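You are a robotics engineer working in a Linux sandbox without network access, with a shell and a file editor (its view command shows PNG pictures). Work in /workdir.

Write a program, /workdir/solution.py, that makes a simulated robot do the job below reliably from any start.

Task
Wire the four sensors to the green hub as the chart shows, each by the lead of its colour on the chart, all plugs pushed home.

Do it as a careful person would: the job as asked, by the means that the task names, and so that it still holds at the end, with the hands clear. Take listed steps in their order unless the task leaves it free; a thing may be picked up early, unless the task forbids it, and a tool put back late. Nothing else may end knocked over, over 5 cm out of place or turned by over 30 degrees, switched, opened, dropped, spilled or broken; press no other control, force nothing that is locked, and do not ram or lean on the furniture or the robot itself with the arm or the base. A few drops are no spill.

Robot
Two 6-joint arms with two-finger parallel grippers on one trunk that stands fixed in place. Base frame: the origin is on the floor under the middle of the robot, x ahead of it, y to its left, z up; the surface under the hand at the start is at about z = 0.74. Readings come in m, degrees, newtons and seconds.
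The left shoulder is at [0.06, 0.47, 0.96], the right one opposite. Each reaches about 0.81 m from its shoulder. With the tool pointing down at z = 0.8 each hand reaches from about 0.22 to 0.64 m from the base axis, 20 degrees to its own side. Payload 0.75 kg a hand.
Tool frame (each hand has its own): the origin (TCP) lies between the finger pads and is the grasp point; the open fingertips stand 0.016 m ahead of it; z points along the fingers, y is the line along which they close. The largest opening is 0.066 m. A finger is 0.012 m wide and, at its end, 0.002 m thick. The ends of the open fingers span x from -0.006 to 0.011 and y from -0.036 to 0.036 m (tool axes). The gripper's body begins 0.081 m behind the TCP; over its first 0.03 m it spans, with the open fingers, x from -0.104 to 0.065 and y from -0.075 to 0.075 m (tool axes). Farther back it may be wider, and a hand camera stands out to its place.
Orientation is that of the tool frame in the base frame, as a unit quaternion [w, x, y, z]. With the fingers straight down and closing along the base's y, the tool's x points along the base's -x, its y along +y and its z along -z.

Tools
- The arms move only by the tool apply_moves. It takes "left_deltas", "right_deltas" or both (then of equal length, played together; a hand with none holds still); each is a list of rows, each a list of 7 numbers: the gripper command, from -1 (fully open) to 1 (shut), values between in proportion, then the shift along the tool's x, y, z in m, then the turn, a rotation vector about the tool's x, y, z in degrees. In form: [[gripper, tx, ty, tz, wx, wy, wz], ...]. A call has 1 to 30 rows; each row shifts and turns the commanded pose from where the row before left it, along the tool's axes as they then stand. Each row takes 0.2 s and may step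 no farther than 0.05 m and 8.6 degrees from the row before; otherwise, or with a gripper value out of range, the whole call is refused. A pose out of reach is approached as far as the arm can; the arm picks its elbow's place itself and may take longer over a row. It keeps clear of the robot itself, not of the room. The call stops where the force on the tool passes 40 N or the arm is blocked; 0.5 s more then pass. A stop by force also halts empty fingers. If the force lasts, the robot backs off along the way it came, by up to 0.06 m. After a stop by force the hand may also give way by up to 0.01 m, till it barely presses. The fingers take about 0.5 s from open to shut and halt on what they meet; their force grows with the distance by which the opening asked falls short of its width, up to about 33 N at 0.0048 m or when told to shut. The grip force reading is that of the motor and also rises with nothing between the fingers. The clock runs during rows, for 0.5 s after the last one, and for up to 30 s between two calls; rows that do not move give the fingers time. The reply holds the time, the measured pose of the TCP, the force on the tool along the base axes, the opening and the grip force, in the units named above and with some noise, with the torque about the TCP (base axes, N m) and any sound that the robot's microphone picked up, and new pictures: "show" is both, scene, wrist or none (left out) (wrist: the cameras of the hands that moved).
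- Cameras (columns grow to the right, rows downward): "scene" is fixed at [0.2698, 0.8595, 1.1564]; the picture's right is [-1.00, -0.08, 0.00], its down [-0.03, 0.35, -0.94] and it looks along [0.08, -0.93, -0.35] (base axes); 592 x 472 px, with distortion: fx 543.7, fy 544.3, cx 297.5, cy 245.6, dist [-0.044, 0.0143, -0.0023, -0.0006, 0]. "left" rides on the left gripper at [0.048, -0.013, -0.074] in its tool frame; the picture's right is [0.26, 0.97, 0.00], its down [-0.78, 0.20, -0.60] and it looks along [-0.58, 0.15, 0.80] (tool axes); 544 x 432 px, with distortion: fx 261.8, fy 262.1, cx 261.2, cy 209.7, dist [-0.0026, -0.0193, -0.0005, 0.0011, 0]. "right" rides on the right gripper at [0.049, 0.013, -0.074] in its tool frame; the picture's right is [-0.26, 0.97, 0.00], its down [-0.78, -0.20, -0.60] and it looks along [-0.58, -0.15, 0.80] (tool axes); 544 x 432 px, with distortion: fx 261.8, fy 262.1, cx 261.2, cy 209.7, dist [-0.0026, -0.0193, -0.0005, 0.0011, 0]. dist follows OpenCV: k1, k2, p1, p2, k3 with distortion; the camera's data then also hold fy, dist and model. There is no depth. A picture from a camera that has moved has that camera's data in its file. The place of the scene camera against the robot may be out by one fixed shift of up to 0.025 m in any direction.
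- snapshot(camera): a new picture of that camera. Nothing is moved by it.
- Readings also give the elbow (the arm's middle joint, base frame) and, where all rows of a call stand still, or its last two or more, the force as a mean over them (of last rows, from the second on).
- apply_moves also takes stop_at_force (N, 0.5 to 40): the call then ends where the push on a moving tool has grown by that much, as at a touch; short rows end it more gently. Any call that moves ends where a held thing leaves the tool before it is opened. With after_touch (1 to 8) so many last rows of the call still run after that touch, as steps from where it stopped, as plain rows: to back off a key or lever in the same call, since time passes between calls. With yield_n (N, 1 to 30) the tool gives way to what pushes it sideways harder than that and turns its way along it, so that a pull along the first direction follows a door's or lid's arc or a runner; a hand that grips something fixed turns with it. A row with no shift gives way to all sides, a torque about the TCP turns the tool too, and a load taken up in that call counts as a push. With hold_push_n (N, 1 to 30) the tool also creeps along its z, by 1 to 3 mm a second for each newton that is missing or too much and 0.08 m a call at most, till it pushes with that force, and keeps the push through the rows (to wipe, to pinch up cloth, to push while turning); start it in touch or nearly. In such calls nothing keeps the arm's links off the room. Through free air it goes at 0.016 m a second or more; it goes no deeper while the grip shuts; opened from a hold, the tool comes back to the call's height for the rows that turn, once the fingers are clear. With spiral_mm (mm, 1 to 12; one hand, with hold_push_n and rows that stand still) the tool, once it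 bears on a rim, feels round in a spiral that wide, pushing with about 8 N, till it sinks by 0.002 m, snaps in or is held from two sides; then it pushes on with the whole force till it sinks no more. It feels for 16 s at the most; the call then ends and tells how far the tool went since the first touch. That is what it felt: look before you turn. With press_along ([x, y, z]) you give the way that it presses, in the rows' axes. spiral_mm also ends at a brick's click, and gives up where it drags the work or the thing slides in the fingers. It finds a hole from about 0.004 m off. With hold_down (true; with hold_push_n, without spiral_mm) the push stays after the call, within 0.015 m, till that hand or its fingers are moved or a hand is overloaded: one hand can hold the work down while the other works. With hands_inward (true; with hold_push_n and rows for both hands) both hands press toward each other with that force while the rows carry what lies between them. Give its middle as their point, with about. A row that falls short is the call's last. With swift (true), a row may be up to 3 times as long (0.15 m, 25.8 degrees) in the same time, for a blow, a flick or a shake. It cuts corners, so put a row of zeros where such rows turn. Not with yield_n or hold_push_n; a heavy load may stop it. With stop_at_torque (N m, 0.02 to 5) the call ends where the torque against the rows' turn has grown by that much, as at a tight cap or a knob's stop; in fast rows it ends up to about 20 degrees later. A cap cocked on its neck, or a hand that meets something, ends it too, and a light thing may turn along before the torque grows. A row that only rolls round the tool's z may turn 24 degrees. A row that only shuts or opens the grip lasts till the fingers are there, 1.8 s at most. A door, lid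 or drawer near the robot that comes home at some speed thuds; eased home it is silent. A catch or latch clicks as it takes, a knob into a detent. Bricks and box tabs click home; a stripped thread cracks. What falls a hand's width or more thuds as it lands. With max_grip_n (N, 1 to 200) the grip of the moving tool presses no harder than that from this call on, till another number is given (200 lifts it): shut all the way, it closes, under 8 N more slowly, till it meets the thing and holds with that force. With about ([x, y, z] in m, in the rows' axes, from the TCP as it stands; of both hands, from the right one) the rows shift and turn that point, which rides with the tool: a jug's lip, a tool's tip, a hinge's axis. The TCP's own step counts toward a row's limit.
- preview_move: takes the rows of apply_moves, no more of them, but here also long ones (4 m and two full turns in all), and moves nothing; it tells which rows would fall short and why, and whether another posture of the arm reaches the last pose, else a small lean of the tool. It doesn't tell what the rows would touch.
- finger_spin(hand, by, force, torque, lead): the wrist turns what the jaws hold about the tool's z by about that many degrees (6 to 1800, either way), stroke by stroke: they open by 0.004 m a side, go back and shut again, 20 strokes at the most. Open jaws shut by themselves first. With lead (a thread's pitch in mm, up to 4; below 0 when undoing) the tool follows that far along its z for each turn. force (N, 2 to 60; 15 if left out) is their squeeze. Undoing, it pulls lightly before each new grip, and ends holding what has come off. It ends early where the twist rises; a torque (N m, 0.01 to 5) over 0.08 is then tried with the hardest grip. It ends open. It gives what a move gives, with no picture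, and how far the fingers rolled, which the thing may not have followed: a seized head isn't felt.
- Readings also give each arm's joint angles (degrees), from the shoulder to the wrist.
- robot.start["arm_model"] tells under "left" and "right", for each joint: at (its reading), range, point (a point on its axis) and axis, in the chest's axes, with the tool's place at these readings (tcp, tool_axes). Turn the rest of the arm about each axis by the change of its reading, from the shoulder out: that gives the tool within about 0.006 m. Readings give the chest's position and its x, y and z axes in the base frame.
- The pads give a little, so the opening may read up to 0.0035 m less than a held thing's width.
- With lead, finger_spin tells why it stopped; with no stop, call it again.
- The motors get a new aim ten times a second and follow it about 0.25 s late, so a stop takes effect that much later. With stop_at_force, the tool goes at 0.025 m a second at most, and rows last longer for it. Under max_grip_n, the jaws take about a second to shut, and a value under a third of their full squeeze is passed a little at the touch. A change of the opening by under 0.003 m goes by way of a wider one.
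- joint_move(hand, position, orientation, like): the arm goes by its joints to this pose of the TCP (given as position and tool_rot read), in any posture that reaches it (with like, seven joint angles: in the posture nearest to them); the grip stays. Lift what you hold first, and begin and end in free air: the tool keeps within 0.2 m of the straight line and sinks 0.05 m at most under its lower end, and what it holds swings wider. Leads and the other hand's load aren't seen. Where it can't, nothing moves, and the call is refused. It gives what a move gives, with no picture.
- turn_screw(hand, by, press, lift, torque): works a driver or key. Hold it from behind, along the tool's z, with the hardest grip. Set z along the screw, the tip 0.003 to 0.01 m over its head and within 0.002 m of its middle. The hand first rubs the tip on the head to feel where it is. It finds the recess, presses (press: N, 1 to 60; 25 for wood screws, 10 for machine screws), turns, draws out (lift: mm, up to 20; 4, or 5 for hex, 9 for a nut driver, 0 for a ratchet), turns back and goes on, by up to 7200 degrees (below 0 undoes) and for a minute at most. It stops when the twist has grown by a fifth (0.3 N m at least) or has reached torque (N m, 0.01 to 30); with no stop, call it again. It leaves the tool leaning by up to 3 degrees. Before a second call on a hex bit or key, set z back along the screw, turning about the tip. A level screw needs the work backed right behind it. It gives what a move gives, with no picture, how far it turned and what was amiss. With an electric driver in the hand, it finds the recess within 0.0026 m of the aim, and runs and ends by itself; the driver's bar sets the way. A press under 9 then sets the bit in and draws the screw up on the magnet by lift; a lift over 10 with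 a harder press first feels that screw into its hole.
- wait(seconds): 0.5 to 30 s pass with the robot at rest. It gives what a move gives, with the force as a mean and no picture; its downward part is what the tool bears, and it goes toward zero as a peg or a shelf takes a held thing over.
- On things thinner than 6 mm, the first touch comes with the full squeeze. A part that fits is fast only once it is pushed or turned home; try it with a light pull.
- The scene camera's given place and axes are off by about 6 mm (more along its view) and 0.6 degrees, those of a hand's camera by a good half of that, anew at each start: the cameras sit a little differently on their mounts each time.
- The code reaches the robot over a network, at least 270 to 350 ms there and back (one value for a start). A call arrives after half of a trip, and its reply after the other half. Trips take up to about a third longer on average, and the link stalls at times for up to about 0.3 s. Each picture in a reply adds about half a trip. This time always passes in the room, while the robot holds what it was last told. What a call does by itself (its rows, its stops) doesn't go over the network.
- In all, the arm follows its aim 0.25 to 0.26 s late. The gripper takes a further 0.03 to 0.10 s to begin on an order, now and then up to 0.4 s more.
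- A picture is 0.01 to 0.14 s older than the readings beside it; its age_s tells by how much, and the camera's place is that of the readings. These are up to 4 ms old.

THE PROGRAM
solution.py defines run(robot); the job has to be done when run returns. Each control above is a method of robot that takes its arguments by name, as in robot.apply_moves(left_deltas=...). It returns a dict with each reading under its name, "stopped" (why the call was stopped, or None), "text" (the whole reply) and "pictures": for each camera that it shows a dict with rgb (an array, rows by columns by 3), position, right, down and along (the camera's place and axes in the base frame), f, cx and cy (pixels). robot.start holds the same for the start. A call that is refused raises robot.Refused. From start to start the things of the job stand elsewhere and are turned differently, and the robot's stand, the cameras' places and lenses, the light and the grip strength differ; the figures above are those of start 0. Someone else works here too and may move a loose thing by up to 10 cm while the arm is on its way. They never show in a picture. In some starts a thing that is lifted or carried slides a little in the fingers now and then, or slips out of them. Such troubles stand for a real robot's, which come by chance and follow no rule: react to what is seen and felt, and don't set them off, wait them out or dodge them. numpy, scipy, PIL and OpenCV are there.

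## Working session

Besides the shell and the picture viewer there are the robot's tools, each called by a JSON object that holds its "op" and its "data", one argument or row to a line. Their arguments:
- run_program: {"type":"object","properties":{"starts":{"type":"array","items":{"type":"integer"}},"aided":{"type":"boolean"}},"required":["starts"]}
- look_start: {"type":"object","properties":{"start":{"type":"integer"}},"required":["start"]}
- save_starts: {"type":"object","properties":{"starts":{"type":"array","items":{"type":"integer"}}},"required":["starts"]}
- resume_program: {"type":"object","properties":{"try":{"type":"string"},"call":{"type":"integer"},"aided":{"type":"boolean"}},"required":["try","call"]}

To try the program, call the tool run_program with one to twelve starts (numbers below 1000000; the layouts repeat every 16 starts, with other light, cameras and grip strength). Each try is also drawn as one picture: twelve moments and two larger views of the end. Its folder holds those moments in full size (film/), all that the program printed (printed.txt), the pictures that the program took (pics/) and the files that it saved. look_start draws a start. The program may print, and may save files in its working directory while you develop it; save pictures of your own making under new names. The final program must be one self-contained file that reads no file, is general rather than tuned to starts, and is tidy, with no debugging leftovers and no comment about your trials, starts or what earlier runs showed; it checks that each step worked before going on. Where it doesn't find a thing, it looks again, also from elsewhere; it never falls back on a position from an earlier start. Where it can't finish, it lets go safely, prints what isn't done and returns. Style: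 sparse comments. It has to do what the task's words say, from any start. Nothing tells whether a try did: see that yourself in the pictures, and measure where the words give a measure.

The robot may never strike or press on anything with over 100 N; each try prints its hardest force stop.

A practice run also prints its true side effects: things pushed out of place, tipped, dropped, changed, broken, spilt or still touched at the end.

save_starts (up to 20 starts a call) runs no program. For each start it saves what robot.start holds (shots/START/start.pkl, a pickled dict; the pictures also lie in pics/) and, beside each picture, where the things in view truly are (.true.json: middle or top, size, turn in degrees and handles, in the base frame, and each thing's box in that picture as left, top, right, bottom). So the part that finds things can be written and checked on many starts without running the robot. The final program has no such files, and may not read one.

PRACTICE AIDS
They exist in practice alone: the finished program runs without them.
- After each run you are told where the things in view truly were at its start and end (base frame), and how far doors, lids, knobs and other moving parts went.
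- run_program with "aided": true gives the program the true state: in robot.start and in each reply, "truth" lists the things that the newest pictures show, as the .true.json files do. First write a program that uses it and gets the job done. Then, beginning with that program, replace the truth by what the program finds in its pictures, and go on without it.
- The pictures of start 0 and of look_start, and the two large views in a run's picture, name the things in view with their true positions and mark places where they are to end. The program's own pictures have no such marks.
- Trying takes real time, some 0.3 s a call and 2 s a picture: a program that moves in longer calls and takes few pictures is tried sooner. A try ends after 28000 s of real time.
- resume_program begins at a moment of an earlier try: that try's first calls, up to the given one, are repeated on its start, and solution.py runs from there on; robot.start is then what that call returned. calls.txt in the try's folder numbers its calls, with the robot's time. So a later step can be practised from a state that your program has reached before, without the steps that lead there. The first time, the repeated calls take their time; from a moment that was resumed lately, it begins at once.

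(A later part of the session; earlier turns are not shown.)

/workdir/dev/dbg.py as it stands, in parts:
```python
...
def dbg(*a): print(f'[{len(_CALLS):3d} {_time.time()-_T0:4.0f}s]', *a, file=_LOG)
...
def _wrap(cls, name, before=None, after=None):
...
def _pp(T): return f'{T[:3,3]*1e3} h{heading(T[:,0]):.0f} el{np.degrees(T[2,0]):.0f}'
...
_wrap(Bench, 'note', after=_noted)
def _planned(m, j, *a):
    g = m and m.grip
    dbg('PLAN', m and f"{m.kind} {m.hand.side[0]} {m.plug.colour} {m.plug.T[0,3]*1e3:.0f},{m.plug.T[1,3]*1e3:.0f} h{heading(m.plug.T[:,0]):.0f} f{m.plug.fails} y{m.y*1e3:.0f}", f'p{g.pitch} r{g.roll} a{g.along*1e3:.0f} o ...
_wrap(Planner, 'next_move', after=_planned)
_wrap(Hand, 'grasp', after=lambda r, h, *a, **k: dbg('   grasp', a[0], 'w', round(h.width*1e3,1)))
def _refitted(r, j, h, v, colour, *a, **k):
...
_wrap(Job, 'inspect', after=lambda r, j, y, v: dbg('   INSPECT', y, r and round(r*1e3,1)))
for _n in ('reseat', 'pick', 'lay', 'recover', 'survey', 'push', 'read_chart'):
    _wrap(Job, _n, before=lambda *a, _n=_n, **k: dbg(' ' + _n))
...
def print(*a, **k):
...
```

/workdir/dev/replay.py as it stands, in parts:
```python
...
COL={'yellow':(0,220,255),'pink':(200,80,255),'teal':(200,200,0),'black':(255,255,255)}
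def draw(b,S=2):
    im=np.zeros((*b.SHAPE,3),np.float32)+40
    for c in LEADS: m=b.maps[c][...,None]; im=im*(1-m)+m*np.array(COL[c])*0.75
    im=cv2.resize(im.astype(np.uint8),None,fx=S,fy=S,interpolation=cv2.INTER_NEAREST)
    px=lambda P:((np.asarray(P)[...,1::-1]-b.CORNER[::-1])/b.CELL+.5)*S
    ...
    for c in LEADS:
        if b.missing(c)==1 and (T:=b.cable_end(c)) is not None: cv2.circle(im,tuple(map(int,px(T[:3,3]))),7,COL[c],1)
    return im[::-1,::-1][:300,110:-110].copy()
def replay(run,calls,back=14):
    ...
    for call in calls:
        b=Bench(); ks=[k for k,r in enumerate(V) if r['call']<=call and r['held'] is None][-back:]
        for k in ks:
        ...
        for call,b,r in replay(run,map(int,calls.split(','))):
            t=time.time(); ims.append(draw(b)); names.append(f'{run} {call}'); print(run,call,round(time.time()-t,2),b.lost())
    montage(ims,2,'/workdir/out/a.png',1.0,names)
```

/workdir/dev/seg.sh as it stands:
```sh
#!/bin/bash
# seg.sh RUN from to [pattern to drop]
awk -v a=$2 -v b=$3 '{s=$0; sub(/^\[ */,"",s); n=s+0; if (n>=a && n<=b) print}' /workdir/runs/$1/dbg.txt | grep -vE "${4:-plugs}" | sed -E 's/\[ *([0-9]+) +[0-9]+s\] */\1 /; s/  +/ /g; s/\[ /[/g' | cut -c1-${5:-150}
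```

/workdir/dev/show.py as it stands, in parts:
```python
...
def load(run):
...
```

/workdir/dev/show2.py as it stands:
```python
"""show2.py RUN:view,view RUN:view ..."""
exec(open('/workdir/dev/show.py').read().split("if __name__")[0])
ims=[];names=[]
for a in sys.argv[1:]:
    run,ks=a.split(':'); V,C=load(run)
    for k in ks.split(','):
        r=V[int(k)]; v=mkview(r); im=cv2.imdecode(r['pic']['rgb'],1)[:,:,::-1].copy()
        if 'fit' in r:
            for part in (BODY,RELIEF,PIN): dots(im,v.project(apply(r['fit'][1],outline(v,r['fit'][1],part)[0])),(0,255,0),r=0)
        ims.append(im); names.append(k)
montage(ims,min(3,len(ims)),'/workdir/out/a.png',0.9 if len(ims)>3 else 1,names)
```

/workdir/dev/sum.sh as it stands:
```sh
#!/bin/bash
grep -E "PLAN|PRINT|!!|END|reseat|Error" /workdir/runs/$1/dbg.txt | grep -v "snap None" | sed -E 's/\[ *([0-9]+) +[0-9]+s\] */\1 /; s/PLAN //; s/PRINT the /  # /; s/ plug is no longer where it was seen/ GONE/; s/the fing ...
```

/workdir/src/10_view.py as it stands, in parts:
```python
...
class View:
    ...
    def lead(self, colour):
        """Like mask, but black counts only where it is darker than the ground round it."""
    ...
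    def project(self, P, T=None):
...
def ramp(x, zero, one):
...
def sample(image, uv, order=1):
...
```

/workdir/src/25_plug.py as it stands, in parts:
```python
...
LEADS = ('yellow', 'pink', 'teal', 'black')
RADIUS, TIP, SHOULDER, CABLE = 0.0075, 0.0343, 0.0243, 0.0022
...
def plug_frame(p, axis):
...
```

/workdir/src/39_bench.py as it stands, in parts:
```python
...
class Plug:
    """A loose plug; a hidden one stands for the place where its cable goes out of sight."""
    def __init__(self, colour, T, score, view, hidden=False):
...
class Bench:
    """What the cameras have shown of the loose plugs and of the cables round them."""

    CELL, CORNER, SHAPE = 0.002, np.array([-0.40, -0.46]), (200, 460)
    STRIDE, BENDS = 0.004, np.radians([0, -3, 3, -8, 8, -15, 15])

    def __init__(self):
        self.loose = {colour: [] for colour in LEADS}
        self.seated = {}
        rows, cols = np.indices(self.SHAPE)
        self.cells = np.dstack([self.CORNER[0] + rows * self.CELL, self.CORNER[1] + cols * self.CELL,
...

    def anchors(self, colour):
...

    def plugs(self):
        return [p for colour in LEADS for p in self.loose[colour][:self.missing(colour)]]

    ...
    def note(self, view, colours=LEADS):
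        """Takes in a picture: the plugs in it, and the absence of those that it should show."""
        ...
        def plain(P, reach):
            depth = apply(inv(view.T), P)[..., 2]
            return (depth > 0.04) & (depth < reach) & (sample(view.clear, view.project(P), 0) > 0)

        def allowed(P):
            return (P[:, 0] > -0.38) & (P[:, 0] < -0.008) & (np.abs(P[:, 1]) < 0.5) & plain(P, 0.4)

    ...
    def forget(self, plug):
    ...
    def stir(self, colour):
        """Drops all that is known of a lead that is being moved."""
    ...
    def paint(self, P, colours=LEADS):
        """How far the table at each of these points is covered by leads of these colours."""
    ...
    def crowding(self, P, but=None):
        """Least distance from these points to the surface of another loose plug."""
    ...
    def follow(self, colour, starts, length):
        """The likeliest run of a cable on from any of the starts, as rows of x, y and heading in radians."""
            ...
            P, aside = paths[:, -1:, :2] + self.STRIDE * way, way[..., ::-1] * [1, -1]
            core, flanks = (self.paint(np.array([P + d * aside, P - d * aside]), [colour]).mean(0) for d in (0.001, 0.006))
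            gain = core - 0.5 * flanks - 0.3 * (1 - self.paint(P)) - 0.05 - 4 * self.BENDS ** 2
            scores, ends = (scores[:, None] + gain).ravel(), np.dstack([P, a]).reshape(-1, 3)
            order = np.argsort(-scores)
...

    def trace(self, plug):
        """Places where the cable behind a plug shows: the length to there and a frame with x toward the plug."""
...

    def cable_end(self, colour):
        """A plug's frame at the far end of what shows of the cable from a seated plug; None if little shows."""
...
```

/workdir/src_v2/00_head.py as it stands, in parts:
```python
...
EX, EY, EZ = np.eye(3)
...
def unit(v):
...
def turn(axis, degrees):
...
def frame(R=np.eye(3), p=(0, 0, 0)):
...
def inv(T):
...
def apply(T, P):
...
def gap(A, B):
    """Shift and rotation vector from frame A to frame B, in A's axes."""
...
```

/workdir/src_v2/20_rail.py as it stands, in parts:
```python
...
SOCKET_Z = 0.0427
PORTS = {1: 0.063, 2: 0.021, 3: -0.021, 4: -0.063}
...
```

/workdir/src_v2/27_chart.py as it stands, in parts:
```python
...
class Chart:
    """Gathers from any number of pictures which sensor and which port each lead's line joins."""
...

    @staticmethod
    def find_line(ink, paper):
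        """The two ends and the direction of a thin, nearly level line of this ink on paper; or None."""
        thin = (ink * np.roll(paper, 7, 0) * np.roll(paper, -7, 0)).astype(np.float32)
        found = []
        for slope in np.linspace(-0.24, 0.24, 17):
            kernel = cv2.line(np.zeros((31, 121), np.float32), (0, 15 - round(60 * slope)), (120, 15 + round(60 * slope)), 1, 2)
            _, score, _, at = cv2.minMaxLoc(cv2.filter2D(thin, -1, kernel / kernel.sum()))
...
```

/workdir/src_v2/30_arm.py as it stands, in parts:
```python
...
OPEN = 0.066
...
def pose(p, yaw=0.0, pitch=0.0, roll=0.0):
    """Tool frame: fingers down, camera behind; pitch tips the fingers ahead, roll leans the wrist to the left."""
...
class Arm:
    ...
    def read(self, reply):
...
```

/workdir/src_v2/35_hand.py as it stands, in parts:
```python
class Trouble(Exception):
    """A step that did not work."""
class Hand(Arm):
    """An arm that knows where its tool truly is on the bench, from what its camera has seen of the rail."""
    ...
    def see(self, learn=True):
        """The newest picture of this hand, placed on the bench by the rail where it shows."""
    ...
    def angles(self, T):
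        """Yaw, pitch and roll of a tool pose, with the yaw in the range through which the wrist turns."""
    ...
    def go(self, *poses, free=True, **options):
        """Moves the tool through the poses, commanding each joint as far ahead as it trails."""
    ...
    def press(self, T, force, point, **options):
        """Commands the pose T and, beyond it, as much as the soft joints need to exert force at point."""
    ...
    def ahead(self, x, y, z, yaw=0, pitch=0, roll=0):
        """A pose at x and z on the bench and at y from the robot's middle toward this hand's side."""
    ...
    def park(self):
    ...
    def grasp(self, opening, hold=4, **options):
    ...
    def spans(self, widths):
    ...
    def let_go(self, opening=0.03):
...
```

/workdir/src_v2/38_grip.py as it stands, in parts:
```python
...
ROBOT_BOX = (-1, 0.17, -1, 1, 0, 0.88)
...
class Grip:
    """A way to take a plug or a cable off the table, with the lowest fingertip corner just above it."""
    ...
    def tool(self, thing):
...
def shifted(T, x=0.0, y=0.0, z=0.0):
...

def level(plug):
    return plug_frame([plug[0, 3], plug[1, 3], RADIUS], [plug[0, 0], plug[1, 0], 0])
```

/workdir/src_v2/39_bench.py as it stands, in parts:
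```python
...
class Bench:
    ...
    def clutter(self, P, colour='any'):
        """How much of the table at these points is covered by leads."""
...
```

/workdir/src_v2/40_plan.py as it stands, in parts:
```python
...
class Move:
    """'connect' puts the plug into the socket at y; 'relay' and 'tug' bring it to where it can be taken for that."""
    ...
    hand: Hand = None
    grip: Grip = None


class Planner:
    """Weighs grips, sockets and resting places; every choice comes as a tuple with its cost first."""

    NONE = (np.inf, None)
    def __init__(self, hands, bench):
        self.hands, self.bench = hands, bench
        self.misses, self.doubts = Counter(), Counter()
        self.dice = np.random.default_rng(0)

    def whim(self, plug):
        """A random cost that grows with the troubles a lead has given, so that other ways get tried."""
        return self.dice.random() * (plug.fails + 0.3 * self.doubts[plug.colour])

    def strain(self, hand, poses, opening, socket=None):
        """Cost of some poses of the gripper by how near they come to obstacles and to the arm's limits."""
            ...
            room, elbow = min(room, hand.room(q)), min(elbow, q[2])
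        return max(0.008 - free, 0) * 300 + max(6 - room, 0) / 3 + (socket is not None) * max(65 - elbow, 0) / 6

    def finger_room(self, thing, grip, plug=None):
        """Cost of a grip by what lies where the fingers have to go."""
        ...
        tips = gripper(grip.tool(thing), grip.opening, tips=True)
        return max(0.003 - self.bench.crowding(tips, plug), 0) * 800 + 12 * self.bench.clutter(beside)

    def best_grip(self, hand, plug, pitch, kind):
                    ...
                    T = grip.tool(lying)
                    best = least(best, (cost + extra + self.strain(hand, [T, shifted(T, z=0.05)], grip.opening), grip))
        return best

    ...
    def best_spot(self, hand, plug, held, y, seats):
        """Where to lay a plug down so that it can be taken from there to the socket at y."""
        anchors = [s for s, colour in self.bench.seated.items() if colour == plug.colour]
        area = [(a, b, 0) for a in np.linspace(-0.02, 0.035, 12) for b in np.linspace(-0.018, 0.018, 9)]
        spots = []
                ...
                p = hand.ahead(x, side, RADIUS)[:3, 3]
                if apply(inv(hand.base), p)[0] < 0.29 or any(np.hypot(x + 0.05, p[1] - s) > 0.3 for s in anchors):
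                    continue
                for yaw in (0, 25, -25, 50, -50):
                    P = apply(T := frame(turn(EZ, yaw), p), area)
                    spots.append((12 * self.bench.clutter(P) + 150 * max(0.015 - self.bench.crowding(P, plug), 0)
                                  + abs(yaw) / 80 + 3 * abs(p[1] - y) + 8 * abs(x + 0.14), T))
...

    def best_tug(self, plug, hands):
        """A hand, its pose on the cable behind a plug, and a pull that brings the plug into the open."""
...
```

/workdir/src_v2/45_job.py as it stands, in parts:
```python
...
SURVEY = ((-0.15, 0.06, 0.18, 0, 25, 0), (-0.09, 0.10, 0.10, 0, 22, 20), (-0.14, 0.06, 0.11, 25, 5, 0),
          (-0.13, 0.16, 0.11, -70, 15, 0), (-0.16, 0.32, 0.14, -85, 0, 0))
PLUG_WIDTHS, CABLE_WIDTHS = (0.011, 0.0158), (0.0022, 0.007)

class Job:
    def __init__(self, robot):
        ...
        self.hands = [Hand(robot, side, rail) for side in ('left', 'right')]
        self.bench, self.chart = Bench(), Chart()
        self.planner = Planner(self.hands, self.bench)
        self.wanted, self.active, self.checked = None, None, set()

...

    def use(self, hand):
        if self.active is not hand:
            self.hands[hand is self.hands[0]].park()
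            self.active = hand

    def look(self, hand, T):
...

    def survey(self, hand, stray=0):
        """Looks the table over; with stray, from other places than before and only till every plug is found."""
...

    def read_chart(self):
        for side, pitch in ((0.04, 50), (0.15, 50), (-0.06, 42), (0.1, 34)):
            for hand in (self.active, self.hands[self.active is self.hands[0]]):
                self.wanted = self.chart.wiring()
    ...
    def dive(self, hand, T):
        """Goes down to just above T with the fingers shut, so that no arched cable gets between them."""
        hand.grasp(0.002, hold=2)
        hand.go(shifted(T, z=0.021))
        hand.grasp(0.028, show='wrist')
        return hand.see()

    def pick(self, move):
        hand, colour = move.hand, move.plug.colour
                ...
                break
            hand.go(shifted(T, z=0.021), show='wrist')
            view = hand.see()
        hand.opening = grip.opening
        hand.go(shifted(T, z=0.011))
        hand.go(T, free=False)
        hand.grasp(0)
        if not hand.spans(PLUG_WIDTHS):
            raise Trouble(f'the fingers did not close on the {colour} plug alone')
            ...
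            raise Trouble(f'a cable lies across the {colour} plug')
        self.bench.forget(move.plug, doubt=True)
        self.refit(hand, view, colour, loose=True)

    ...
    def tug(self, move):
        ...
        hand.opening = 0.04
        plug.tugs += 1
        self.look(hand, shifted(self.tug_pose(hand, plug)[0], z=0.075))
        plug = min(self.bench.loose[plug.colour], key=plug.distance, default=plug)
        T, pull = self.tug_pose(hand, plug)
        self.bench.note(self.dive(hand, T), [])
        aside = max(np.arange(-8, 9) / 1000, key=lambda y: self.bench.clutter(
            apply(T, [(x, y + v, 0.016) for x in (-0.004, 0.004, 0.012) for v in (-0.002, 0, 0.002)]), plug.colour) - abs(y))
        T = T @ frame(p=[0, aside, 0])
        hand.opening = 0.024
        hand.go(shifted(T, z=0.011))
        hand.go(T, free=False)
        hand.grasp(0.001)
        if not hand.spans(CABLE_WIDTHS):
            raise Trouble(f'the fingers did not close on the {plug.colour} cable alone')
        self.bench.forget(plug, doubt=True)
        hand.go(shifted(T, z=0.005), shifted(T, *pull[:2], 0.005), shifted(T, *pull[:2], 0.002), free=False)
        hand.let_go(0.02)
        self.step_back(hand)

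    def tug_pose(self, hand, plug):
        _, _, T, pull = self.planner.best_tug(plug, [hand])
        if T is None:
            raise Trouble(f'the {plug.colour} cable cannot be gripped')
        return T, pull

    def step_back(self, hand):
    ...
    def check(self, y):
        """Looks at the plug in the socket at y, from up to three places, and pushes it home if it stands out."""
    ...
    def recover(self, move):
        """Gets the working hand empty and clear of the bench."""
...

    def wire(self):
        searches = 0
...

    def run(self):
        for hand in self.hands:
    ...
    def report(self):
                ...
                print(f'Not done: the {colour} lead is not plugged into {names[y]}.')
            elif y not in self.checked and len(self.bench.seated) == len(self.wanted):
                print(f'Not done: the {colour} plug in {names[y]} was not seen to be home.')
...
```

View /workdir/out/a.png

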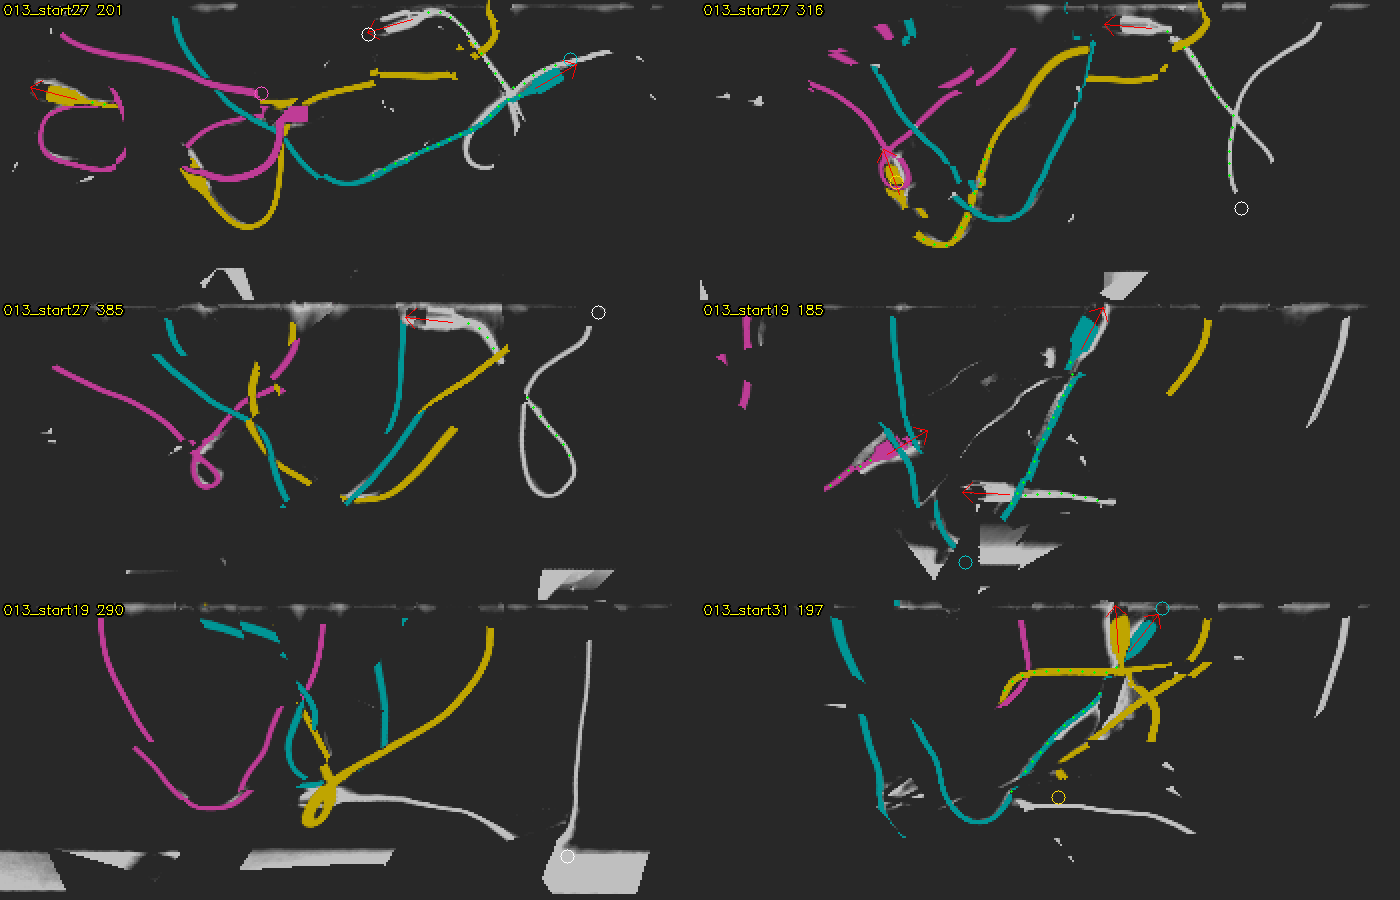

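```bash
cd /workdir && dev/seg.sh 013_start31 197 208 plugs 130; dev/seg.sh 013_start31 273 283 plugs 130
```

```text
197 go [-75. 21. 90.] [0. 18. -0.] err [2.3 0.9 -0.4] [-0.3 -0.1 0. ] F [-12.8 22.4 0.7] w 49.7
197 view 62 left edges 135 corr [0.1 0.1 0. ]
197 INSPECT 0.021 -0.6
197 PLAN tug r yellow -40,-69 h3 f0 y63 
199 go [-210.8 384.7 239.9] [1.1 -0. -0. ] err [-3. -2. 3.6] [1.3 -1.1 0.3] F [11.6 -6. 1.9] w 49.7
201 go [-121.1 -105.8 92.6] [183.3 10. -0. ] err [-0.8 -0.8 -2.9] [-0.2 -0.1 -0.8] F [-12.3 -14.8 1.3] w 39.7
201 view 63 right edges False corr [0.1 0.3 -0. ]
202 grasp 0.002 w 1.5
203 go [-71.9 -76.5 39.6] [28.3 24. -0. ] err [0.4 -0.4 -0.2] [0.1 0.2 0.7] F [-10.8 -14.1 3. ] w 1.5
204 grasp 0.028 w 27.8
204 view 64 right edges 130 corr [0.3 -0.2 0. ]
205 go [-71.9 -76.5 29.6] [28.3 24. -0. ] err [0.5 0. 1.4] [-0. -0.5 0.1] F [2.9 2.7 5.2] w 23.3
206 go [-71.9 -76.5 18.6] [28.3 24. -0. ] err [3. 3.9 9. ] [-0.2 -1.3 -0.2] F [-7. -9.7 11.8] w 23.4
207 grasp 0.001 w 0.1
207 PRINT the fingers did not close on the yellow cable alone
207 recover
208 grasp 0.03 w 29.7
273 go [-75. -21. 90.] [0. 18. -0.] err [-0. 0.2 0.1] [-0. -0.2 -0.5] F [-13.4 -19.3 0.8] w 50.0
273 view 92 right edges 153 corr [0. -0.3 -0.1]
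273 INSPECT -0.021 -1.1
273 PLAN tug l yellow -86,-101 h-47 f0 y63 
275 go [-225.7 -374. 240.1] [-1.9 -0. -0. ] err [-0.4 1.7 6.4] [-1.8 -1. -0. ] F [9.9 5.3 1.5] w 50.0
276 go [-151.3 -26. 92.6] [-72.1 10. 0. ] err [-1.4 0.6 0.1] [-0.1 -0.3 0. ] F [-12.7 22.3 1.2] w 40.1
276 view 93 left edges 100 corr [0.1 0.3 -0.1]
277 grasp 0.002 w 2.0
278 go [-80.6 25.6 39.6] [-73.6 24. 0. ] err [-1.5 -2.7 -2.4] [0.4 0.2 0.3] F [4.6 -6.5 2.6] w 1.5
279 grasp 0.028 w 27.4
279 view 94 left edges 87 corr [0.3 0. 0.1]
280 go [-80.6 25.6 29.6] [-73.6 24. 0. ] err [-1.1 -1.9 4.3] [0.2 -0.4 0.1] F [2.5 -5.4 5.3] w 24.1
281 go [-80.6 25.6 18.6] [-73.6 24. 0. ] err [2.8 -3.1 7.1] [-0.3 -0.8 0.1] F [-9.4 7.2 8.5] w 23.8
282 grasp 0.001 w 0.1
282 PRINT the fingers did not close on the yellow cable alone
282 recover
283 grasp 0.03 w 29.0
```

```bash
cd /workdir && python dev/show2.py 013_start31:63,64,93,94 && python - <<'E'
import cv2
im=cv2.imread('/workdir/out/a.png'); cv2.imwrite('/workdir/out/a.png',cv2.resize(im,None,fx=0.8,fy=0.8,interpolation=cv2.INTER_AREA))
E
```

```text
(no output)
```

View /workdir/out/a.png

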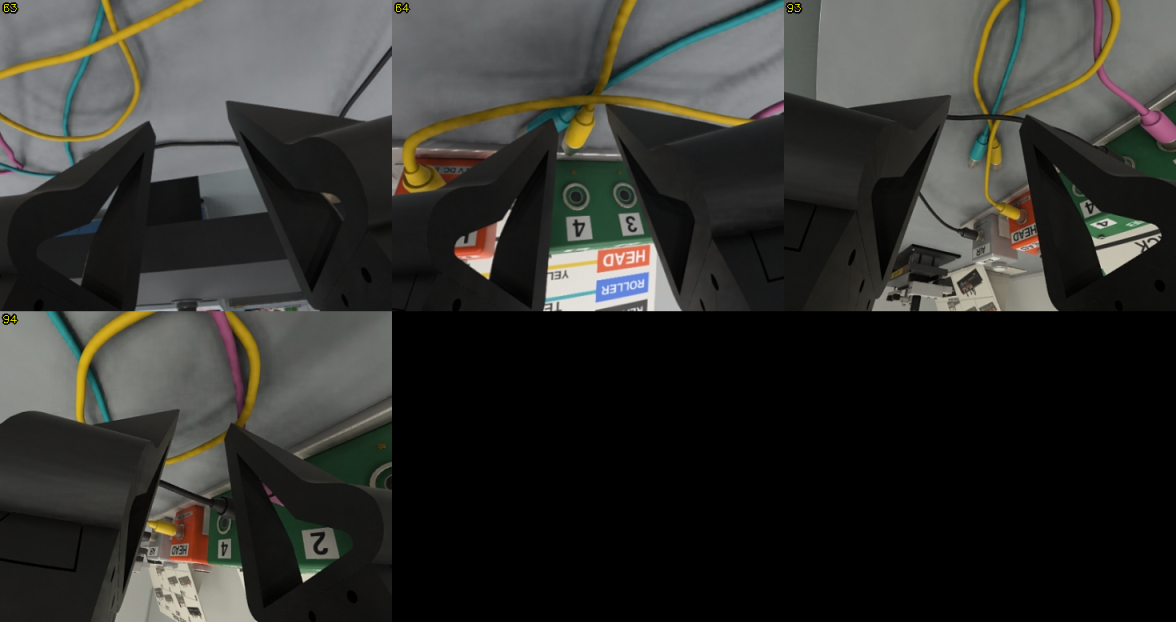

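```bash
cd /workdir && python - <<'E'
p='src/39_bench.py'; s=open(p).read()
s=s.replace("np.array([-0.40, -0.46]), (200, 460)","np.array([-0.40, -0.46]), (193, 460)")
s=s.replace('''            core, flanks = (self.paint(np.array([P + d * aside, P - d * aside]), [colour]).mean(0) for d in (0.001, 0.006))
            gain = core - 0.5 * flanks - 0.3 * (1 - self.paint(P)) - 0.05 - 4 * self.BENDS ** 2
''','''            core, flanks = (self.paint(np.array([P + d * aside, P - d * aside]), [colour]) for d in (0.001, 0.01))
            gain = core.mean(0) - 0.9 * flanks.max(0) - 0.3 * (1 - self.paint(P)) - 0.05 - 4 * self.BENDS ** 2
''')
s=s[:s.index("    def cable_end")]+'''    def hidden_end(self, colour, dice):
        """A plug's frame at an end of some piece of a cable, where a plug may be out of sight; or None."""
        spots, ends = self.cells[self.maps[colour] > 0.7][:, :2], []
        body = np.stack(np.meshgrid(np.linspace(-0.012, 0.012, 9), np.linspace(-0.006, 0.006, 5), 0), -1).reshape(-1, 3)
        for _ in range(5 if len(spots) else 0):
            starts = [(*p, a) for p in dice.choice(spots, 40) for a in np.radians(np.arange(0, 360, 15))]
            path = self.follow(colour, [self.follow(colour, starts, 0.3)[-1] + (0, 0, np.pi)], 0.4)[:, :2]
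            for run in (path, path[::-1]) if len(path) > 12 else ():
                T = plug_frame([*run[-2], RADIUS], np.r_[run[-1] - run[-6], 0])
                covered = max(self.paint(apply(T, body + x * EX)).mean() for x in np.linspace(-0.015, 0.025, 9))
                away = min((np.hypot(T[0, 3], T[1, 3] - y) for y in self.anchors(colour)), default=0)
                ends.append((covered + 3 * min(away, 0.2) + 0.3 * dice.random(), T))
            spots = spots[np.linalg.norm(spots[:, None] - path, axis=2).min(1) > 0.012]
            if len(spots) < 20:
                break
        return max(ends, key=lambda end: end[0], default=(0, None))[1]
'''
open(p,'w').write(s)

p='src/38_grip.py'; s=open(p).read()
s=s.replace('''def level(plug):''','''def above(T, height):
    """The tool pose T drawn back along the fingers till it is that much higher."""
    return T @ frame(p=[0, 0, height / T[2, 2]])


def level(plug):''')
open(p,'w').write(s)

p='src/40_plan.py'; s=open(p).read()
s=s.replace('''        self.misses, self.doubts = Counter(), Counter()
''','''        self.misses, self.tries = Counter(), {colour: Counter() for colour in LEADS}
''')
s=s.replace("0.3 * self.doubts[plug.colour])","0.3 * sum(self.tries[plug.colour].values()))")
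s=s.replace("max(65 - elbow, 0) / 6","max(65 - elbow, 0) / 4")
s=s.replace("12 * self.bench.clutter(beside)","12 * self.bench.paint(beside).mean()")
s=s.replace("[T, shifted(T, z=0.05)], grip.opening), grip))","[T, shifted(T, z=0.05)], grip.opening), grip))")
s=s.replace('''        anchors = [s for s, colour in self.bench.seated.items() if colour == plug.colour]
''','')
s=s.replace('''                if apply(inv(hand.base), p)[0] < 0.29 or any(np.hypot(x + 0.05, p[1] - s) > 0.3 for s in anchors):
''','''                if apply(inv(hand.base), p)[0] < 0.29 or self.bench.tether(plug.colour, p) > 0.3:
''')
s=s.replace("12 * self.bench.clutter(P) +","12 * self.bench.paint(P).mean() +")
s=s[:s.index("    def best_tug")]+'''    def best_pull(self, plug, length, at):
        """The shift for a grip on a cable, that length behind the plug, that brings the plug into the open."""
        p, bench, base = plug.T[:3, 3], self.bench, inv(self.hands[0].base)
        back, stiff = unit((at - p) * [1, 1, 0]), ramp(length, 0.12, 0.04)
        others = [colour for colour in LEADS if colour != plug.colour]
        area = np.stack(np.meshgrid(*[np.linspace(-0.02, 0.02, 9)] * 2, 0), -1).reshape(-1, 3)
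        limit = max(bench.tether(plug.colour, at) + 0.02, 0 if plug.hidden else 0.31 - length)
        best = self.NONE
        for reach, angle in product((0.04, 0.07, 0.1, 0.13), range(-80, 81, 20)):
            pull = reach * turn(EZ, angle) @ back
            end, there = at + pull, p + stiff * pull + (1 - stiff) * (pull @ back) * back
            if end[0] > -0.045 or apply(base, end)[0] < 0.23 or bench.tether(plug.colour, end) > limit:
                continue
            x, y, _ = apply(base, there)
            cost = (40 * max(there[0] + 0.11, 0) + 40 * max(0.3 - x, 0) + 15 * max(abs(y) - 0.12, 0)
                    + 6 * bench.paint(there + area, others).mean() + 40 * max(0.055 - np.linalg.norm(there - p), 0)
                    + 60 * max(0.02 - bench.crowding(np.array([end, there]), plug), 0) + 4 * reach + abs(angle) / 150)
            best = least(best, (cost + 0.3 * self.whim(plug), pull))
        return best

    def best_tug(self, plug, hands):
        """A hand, its pose on the cable behind a plug, and the pull."""
        ways = []
        for length, place in self.bench.trace(plug):
            cost, pull = self.best_pull(plug, length, place[:3, 3])
            arches = sum(ramp(np.hypot(place[0, 3] + 0.05, place[1, 3] - y), 0.08, 0.03) for y in self.bench.seated)
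            cost += 12 * length + 2 * arches + self.whim(plug)
            for pitch, flip in product((10, 24, -8), (0, 180)) if cost < np.inf else ():
                grip, thing = Grip(pitch, 0, opening=0.024, radius=CABLE), place @ frame(turn(EZ, flip))
                ways.append((cost + abs(pitch - 10) / 25 + self.finger_room(thing, grip), grip.tool(thing), pull))
        best = (np.inf, None, None, None)
        for (cost, T, pull), hand in product(cheapest(ways), hands):
            cost += 0.4 * np.linalg.norm(gap(hand.tool(), T)[3:])
            if cost < best[0]:
                poses = [T, shifted(T, z=0.05), shifted(T, *(pull / 2)), shifted(T, *pull)]
                best = least(best, (cost + self.strain(hand, poses, 0.024), hand, T, pull))
        return best

    def best_move(self, plug, y, active, barring):
        """The cheapest next move for one plug on its way to the socket at y; barring is an added cost of connecting it."""
        seats, tries = self.seats(y), self.tries[plug.colour]
        ways = [('connect', cost + barring, hand, pitch) for cost, hand, pitch in seats]
        ways += product(['relay'], [3.5], self.hands, (10, 26, 2, -12))
        moves = [(7 + 1.5 * tries['tug'], Move('tug', plug, y))]
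        for kind, extra, hand, pitch in () if plug.hidden else ways:
            extra += 2.5 * plug.fails + 1.5 * tries[kind] + 0.3 * (hand is not active)
            cost, grip = self.best_grip(hand, plug, pitch, kind)
            moves.append((cost + extra, Move(kind, plug, y, hand, grip)))
        for cost, move in cheapest(moves) if seats else ():
            if move.kind == 'tug':
                move.hand = self.best_tug(plug, self.hands)[1]
            if move.hand and (move.kind != 'relay' or self.best_spot(move.hand, plug, move.grip.held, y, seats)[0] < np.inf):
                return cost, move
        return self.NONE

    def next_move(self, wanted, active):
        """Plugs near the rail go first and the hub last: seated plugs and their arches bar the way to the table."""
        best, plugs = self.NONE, self.bench.plugs()
        for plug in plugs:
            y = max((y for y in wanted if wanted[y] == plug.colour and y not in self.bench.seated), key=abs)
            barring = 5 * sum(ramp(abs(p.T[1, 3] - y), 0.09, 0.05) * ramp(p.T[0, 3], -0.12, -0.09)
                              for p in plugs if p.colour != plug.colour)
            cost, move = self.best_move(plug, y, active, barring * (plug.T[0, 3] > -0.1))
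            if move:
                rank = min(cost, 7) + 0.5 * sum(self.tries[plug.colour].values()) - 15 * max(plug.T[0, 3] + 0.12, 0)
                best = least(best, (rank + 8 * move.fills_hub() + barring * (move.kind == 'connect'), move))
        return best[1]


def cheapest(choices):
    return sorted((c for c in choices if c[0] < np.inf), key=lambda c: c[0])


def least(*choices):
    return min(choices, key=lambda c: c[0])
'''
s=s.replace('''    grip: Grip = None

''','''    grip: Grip = None

    def fills_hub(self):
        return self.kind == 'connect' and self.y in PORTS.values()

''',1)
open(p,'w').write(s)
p='src/39_bench.py'; s=open(p).read()
s=s.replace('''    def plugs(self):''','''    def tether(self, colour, p):
        """How far a point is from where the cable leaves the lead's seated plug; 0 if neither end is seated."""
        return max((np.hypot(p[0] + 0.05, p[1] - y) for y in self.anchors(colour)), default=0)

    def plugs(self):''')
s=s.replace('''                away = min((np.hypot(T[0, 3], T[1, 3] - y) for y in self.anchors(colour)), default=0)
                ends.append((covered + 3 * min(away, 0.2) + 0.3 * dice.random(), T))''','''                ends.append((covered + 3 * min(self.tether(colour, T[:3, 3]), 0.18) + 0.3 * dice.random(), T))''')
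open(p,'w').write(s)

p='src/45_job.py'; s=open(p).read()
s=s.replace("(0.011, 0.0158), (0.0022, 0.007)","(0.011, 0.0158), (0.0015, 0.0065)")
s=s.replace("self.wanted, self.active, self.checked = None, None, set()","self.wanted, self.active, self.checked, self.searches = None, None, set(), Counter()")
a=s.index("    def survey("); b=s.index("    def read_chart")
s=s[:a]+'''    def survey(self, hand, seek=None, stray=False):
        """Looks the table over, or only till a plug of the colour sought shows; with stray, from new places."""
        self.use(hand)
        hand.opening = OPEN
        for place in SURVEY:
            T = hand.ahead(*(place + stray * self.planner.dice.uniform(-1, 1, 6) * [0.04, 0.06, 0.01, 35, 12, 10]))
            if not (seek and self.bench.loose[seek]) and self.planner.strain(hand, [T], OPEN) < np.inf:
                self.look(hand, T)

    def search(self, colour):
        """Looks for a lead's loose plug, with each hand in turn, and then where its cable goes out of sight."""
        before = self.searches[colour]
        self.searches[colour] += 1
        self.survey(self.other() if before else self.active, colour, stray=before > 1)
        end = self.bench.hidden_end(colour, self.planner.dice) if before and not self.bench.loose[colour] else None
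        if end is None:
            return
        for hand, yaw in product((self.active, self.other()), self.planner.dice.permutation([0, 45, -45, 90, -90])):
            T = pose([min(end[0, 3], -0.04), end[1, 3], 0.1], yaw, 5)
            if self.planner.strain(hand, [T], OPEN) < np.inf:
                self.use(hand)
                view = self.look(hand, T)
                self.bench.loose[colour] = self.bench.loose[colour] or [Plug(colour, end, 1.2, view, hidden=True)]
                return

'''+s[b:]
s=s.replace('''    def use(self, hand):
        if self.active is not hand:
            self.hands[hand is self.hands[0]].park()
            self.active = hand
''','''    def other(self):
        return self.hands[self.active is self.hands[0]]

    def use(self, hand):
        if self.active is not hand:
            self.hands[hand is self.hands[0]].park()
            self.active = hand
''')
s=s.replace("for hand in (self.active, self.hands[self.active is self.hands[0]]):","for hand in (self.active, self.other()):")
s=s.replace('''        hand.go(shifted(T, z=0.021))
        hand.grasp(0.028, show='wrist')''','''        hand.go(shifted(T, z=0.06), above(T, 0.03), above(T, 0.021))
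        hand.grasp(0.028, show='wrist')''')
s=s.replace("hand.go(shifted(T, z=0.021), show='wrist')","hand.go(above(T, 0.021), show='wrist')")
s=s.replace('''        hand.opening = grip.opening
        hand.go(shifted(T, z=0.011))
        hand.go(T, free=False)
        hand.grasp(0)
''','''        self.land(hand, T, grip.opening)
        hand.grasp(0)
''')
s=s.replace('''    def pick(self, move):''','''    @staticmethod
    def land(hand, T, opening):
        hand.opening = opening
        hand.go(above(T, 0.011))
        hand.go(T, free=False)

    def pick(self, move):''')
s=s.replace("        self.bench.forget(move.plug, doubt=True)\n","        self.bench.stir(colour)\n")
a=s.index("        plug.tugs += 1\n"); b=s.index("    def tug_pose")
s=s[:a]+'''        self.look(hand, shifted(self.tug_pose(hand, plug)[0], z=0.075))
        plug = min(self.bench.loose[plug.colour], key=plug.distance, default=plug)
        T, pull = self.tug_pose(hand, plug)
        self.bench.note(self.dive(hand, T), [])
        between = np.array([(x, y, 0.016) for x in (-0.004, 0.004, 0.012) for y in (-0.002, 0, 0.002)])
        shown, aside = max((self.bench.paint(apply(T, between + y * EY), [plug.colour]).mean() - abs(y), y)
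                           for y in np.arange(-8, 9) / 1000)
        if shown < 0.3:
            raise Trouble(f'the {plug.colour} cable is not where it was seen')
        T = T @ frame(p=[0, aside, 0])
        self.land(hand, T, 0.024)
        hand.grasp(0.001)
        if not hand.spans(CABLE_WIDTHS):
            raise Trouble(f'the fingers did not close on the {plug.colour} cable alone')
        hand.go(shifted(T, z=0.012), free=False, show='wrist')
        if not cable_in_fingers(hand.see(), plug.colour, hand.tool()):
            raise Trouble(f'the fingers do not hold the {plug.colour} cable')
        self.bench.stir(plug.colour)
        hand.go(shifted(T, *(pull + 0.018 * EZ)), shifted(T, *(pull + 0.002 * EZ)), free=False)
        hand.let_go(0.02)
        self.step_back(hand)

'''+s[b:]
a=s.index("    def wire(self)"); b=s.index("    def run(self)")
s=s[:a]+'''    def carry_out(self, move):
        colour, self.checked = move.plug.colour, set()
        self.planner.tries[colour][move.kind] += 1
        self.use(move.hand)
        getattr(self, move.kind)(move)
        self.searches[colour] = 0
        if move.kind == 'connect':
            self.planner.tries[colour].clear()

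    def wire(self):
        for _ in range(100):
            move = self.planner.next_move(self.wanted, self.active)
            # Every loose plug is sought before the hub's leads are laid over the table.
            patience = 10 if move is None else 4 * move.fills_hub()
            lost = [colour for colour in self.bench.lost() if self.searches[colour] < patience]
            unchecked = set(self.bench.seated) - self.checked
            with self.guard(lambda: self.recover(move)):
                if lost:
                    self.search(lost[0])
                elif move:
                    self.carry_out(move)
                elif self.bench.plugs():
                    self.bench.stir(self.bench.plugs()[0].colour)
                elif unchecked:
                    self.check(max(unchecked, key=lambda y: y * self.active.sign))
                else:
                    return

'''+s[b:]
s=s.replace("            elif y not in self.checked and len(self.bench.seated) == len(self.wanted):","            elif y not in self.checked:")
open(p,'w').write(s)

p='src/25_plug.py'; s=open(p).read()
s=s.rstrip('\n')+'''


def cable_in_fingers(view, colour, tool):
    """Whether a cable of this colour comes out from between the shut fingertips."""
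    lines = [[(0.01 + x, y + slope * x, z) for x in (0.005, 0.008, 0.011, 0.014)]
             for y in (-0.002, 0, 0.002) for slope in (-0.3, 0, 0.3) for z in (0.008, 0.012, 0.016)]
    return sample(view.lead(colour) * view.clear, view.project(apply(tool, lines))).mean(1).max() > 0.6
'''
open(p,'w').write(s)
E
sed -i 's/b.cable_end(c)/b.hidden_end(c,np.random.default_rng(0))/' dev/replay.py
python - <<'E'
p='/workdir/dev/replay.py'; s=open(p).read()
s=s.replace("def draw(b,S=2):","""def hands(run,r):
    class R: start=pickle.load(open(glob.glob('/workdir/shots/*/start.pkl')[0],'rb'))
    H=[Hand(R,s,inv(r['base'])) for s in ('left','right')]
    return H
def draw(b,pl,S=2):""")
s=s.replace("    for c in LEADS:\n        if b.missing","""        c,h,T,pull=pl.best_tug(p,pl.hands)
        if h:
            g=apply(T,[0.004,0,0.015]); a,t=px([g,g+pull]).astype(int); cv2.arrowedLine(im,tuple(map(int,a)),tuple(map(int,t)),(255,128,0),2,tipLength=0.15)
        print('  ',p.colour,round(c,1),h and (h.side,h.angles(T).round()))
    for c in LEADS:
        if b.missing""")
s=s.replace("ims.append(draw(b));","pl=Planner(hands(run,r),b); ims.append(draw(b,pl));")
open(p,'w').write(s)
E
python dev/replay.py 013_start27:201,316,385 013_start19:290 013_start31:197,273
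```

```text
   yellow 3.9 ('left', array([81., 10., -0.]))
   teal 3.7 ('right', array([-68.,  10.,  -0.]))
   black 10.0 ('right', array([54., 24., -0.]))
013_start27 201 6.36 ['pink']
   yellow 2.8 ('right', array([-19.,  10.,  -0.]))
   black 5.1 ('right', array([-2., 10., -0.]))
013_start27 316 3.07 []
   black 5.5 ('right', array([37., 10., -0.]))
013_start27 385 1.55 []
013_start19 290 1.66 ['black']
   yellow 2.4 ('right', array([87., 10., -0.]))
   teal 2.5 ('left', array([-29.,  24.,  -0.]))
013_start31 197 3.98 ['black']
   yellow 2.3 ('right', array([-64.,  10.,  -0.]))
   teal 2.3 ('left', array([-71.,  10.,  -0.]))
013_start31 273 3.24 []
```

View /workdir/out/a.png

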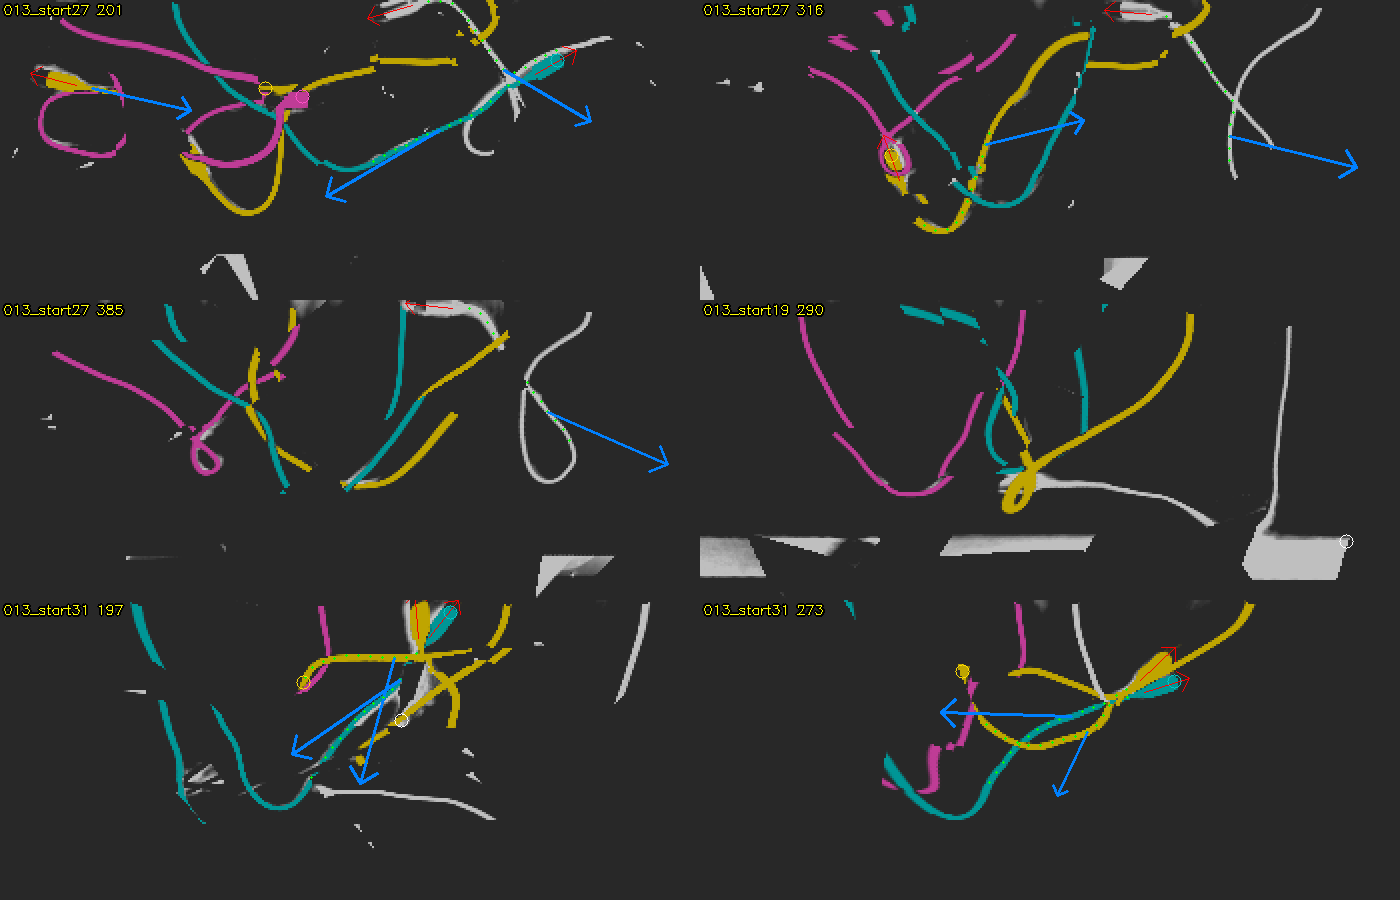

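```bash
cd /workdir && python - <<'E'
p='src/39_bench.py'; s=open(p).read()
s=s.replace('''    def __init__(self):
        self.loose = {colour: [] for colour in LEADS}
        self.seated = {}
''','''    def __init__(self, rail):
        self.rail, self.seated, self.loose = rail, {}, {colour: [] for colour in LEADS}
''')
s=s.replace('''            return (P[:, 0] > -0.38) & (P[:, 0] < -0.008) & (np.abs(P[:, 1]) < 0.5) & plain(P, 0.4)''','''            return (P[:, 0] < -0.008) & (np.abs(P[:, 1]) < 0.5) & plain(P, 0.4)''')
s=s.replace('''            return (depth > 0.04) & (depth < reach) & (sample(view.clear, view.project(P), 0) > 0)''','''            on_table = apply(self.rail, P)[..., 0] > ROBOT_BOX[1] + 0.015
            return on_table & (depth > 0.04) & (depth < reach) & (sample(view.clear, view.project(P), 0) > 0)''')
s=s.replace("- 4 * self.BENDS ** 2","- 9 * self.BENDS ** 2")
open(p,'w').write(s)
p='src/45_job.py'; s=open(p).read()
s=s.replace("Bench(), Chart()","Bench(rail), Chart()")
open(p,'w').write(s)
p='dev/replay.py'; s=open(p).read()
s=s.replace("b=Bench();","b=Bench(inv(V[-1]['base']));")
open(p,'w').write(s)
p='dev/dbg.py'; s=open(p).read()
s=s.replace("for _n in ('reseat', 'pick', 'lay', 'recover', 'survey', 'push', 'read_chart'):","""_wrap(Job, 'search', before=lambda j, c: dbg('SEARCH', c, j.searches[c]))
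_wrap(Bench, 'hidden_end', after=lambda T, b, c, d: dbg('   HIDDEN', c, T is not None and _pp(T)))
_wrap(Job, 'tug_pose', after=lambda r, j, h, p: dbg('   tugpose', r[0][:3,3]*1e3, h.angles(r[0]), 'pull', r[1]*1e3))
_wrap(Job, 'carry_out', before=lambda j, m: _doing(m))
for _n in ('reseat', 'pick', 'lay', 'recover', 'survey', 'push', 'read_chart'):""")
s=s.replace("def _planned(m, j, *a):","def _doing(m):").replace("_wrap(Planner, 'next_move', after=_planned)\n","")
s=s.replace("""f{m.plug.fails} y""","""f{m.plug.fails}{'H' * m.plug.hidden} y""")
open(p,'w').write(s)
E
sed -i 's/PLAN|PRINT|/PLAN|SEARCH|HIDDEN|PRINT|/' dev/sum.sh
cat > dev/half.py <<'E'

# ---- fault injection: the first push into each of these sockets stops half way
_HALF = {0.255, -0.155, 0.021, -0.063, -0.021}
_push = Job.push
def _half(self, hand, colour, y, T, stations=()):
    if y not in _HALF or not stations: return _push(self, hand, colour, y, T, stations)
    _HALF.discard(y); press = hand.press
    class Stop(Exception): pass
    def p(T, F, pt, **k):
        r = press(T, F, pt, **k)
        if (apply(hand.tool() @ hand.held, TIP*EX) - pt)[0] > 0.0035: raise Stop
        return r
    hand.press = p
    try: return _push(self, hand, colour, y, T, stations)
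    except Stop:
        press(hand.tool(), 0 * EX, np.array([0, y, SOCKET_Z]), hold=0); dbg('PRINT (half)'); return True
    finally: del hand.press
Job.push = _half
E
python dev/replay.py 013_start19:290 013_start27:316 >/dev/null && dev/build.sh dev/dbg.py dev/half.py && python -c "import solution" && rm -f dbg.txt
```

```text
(no output)
```

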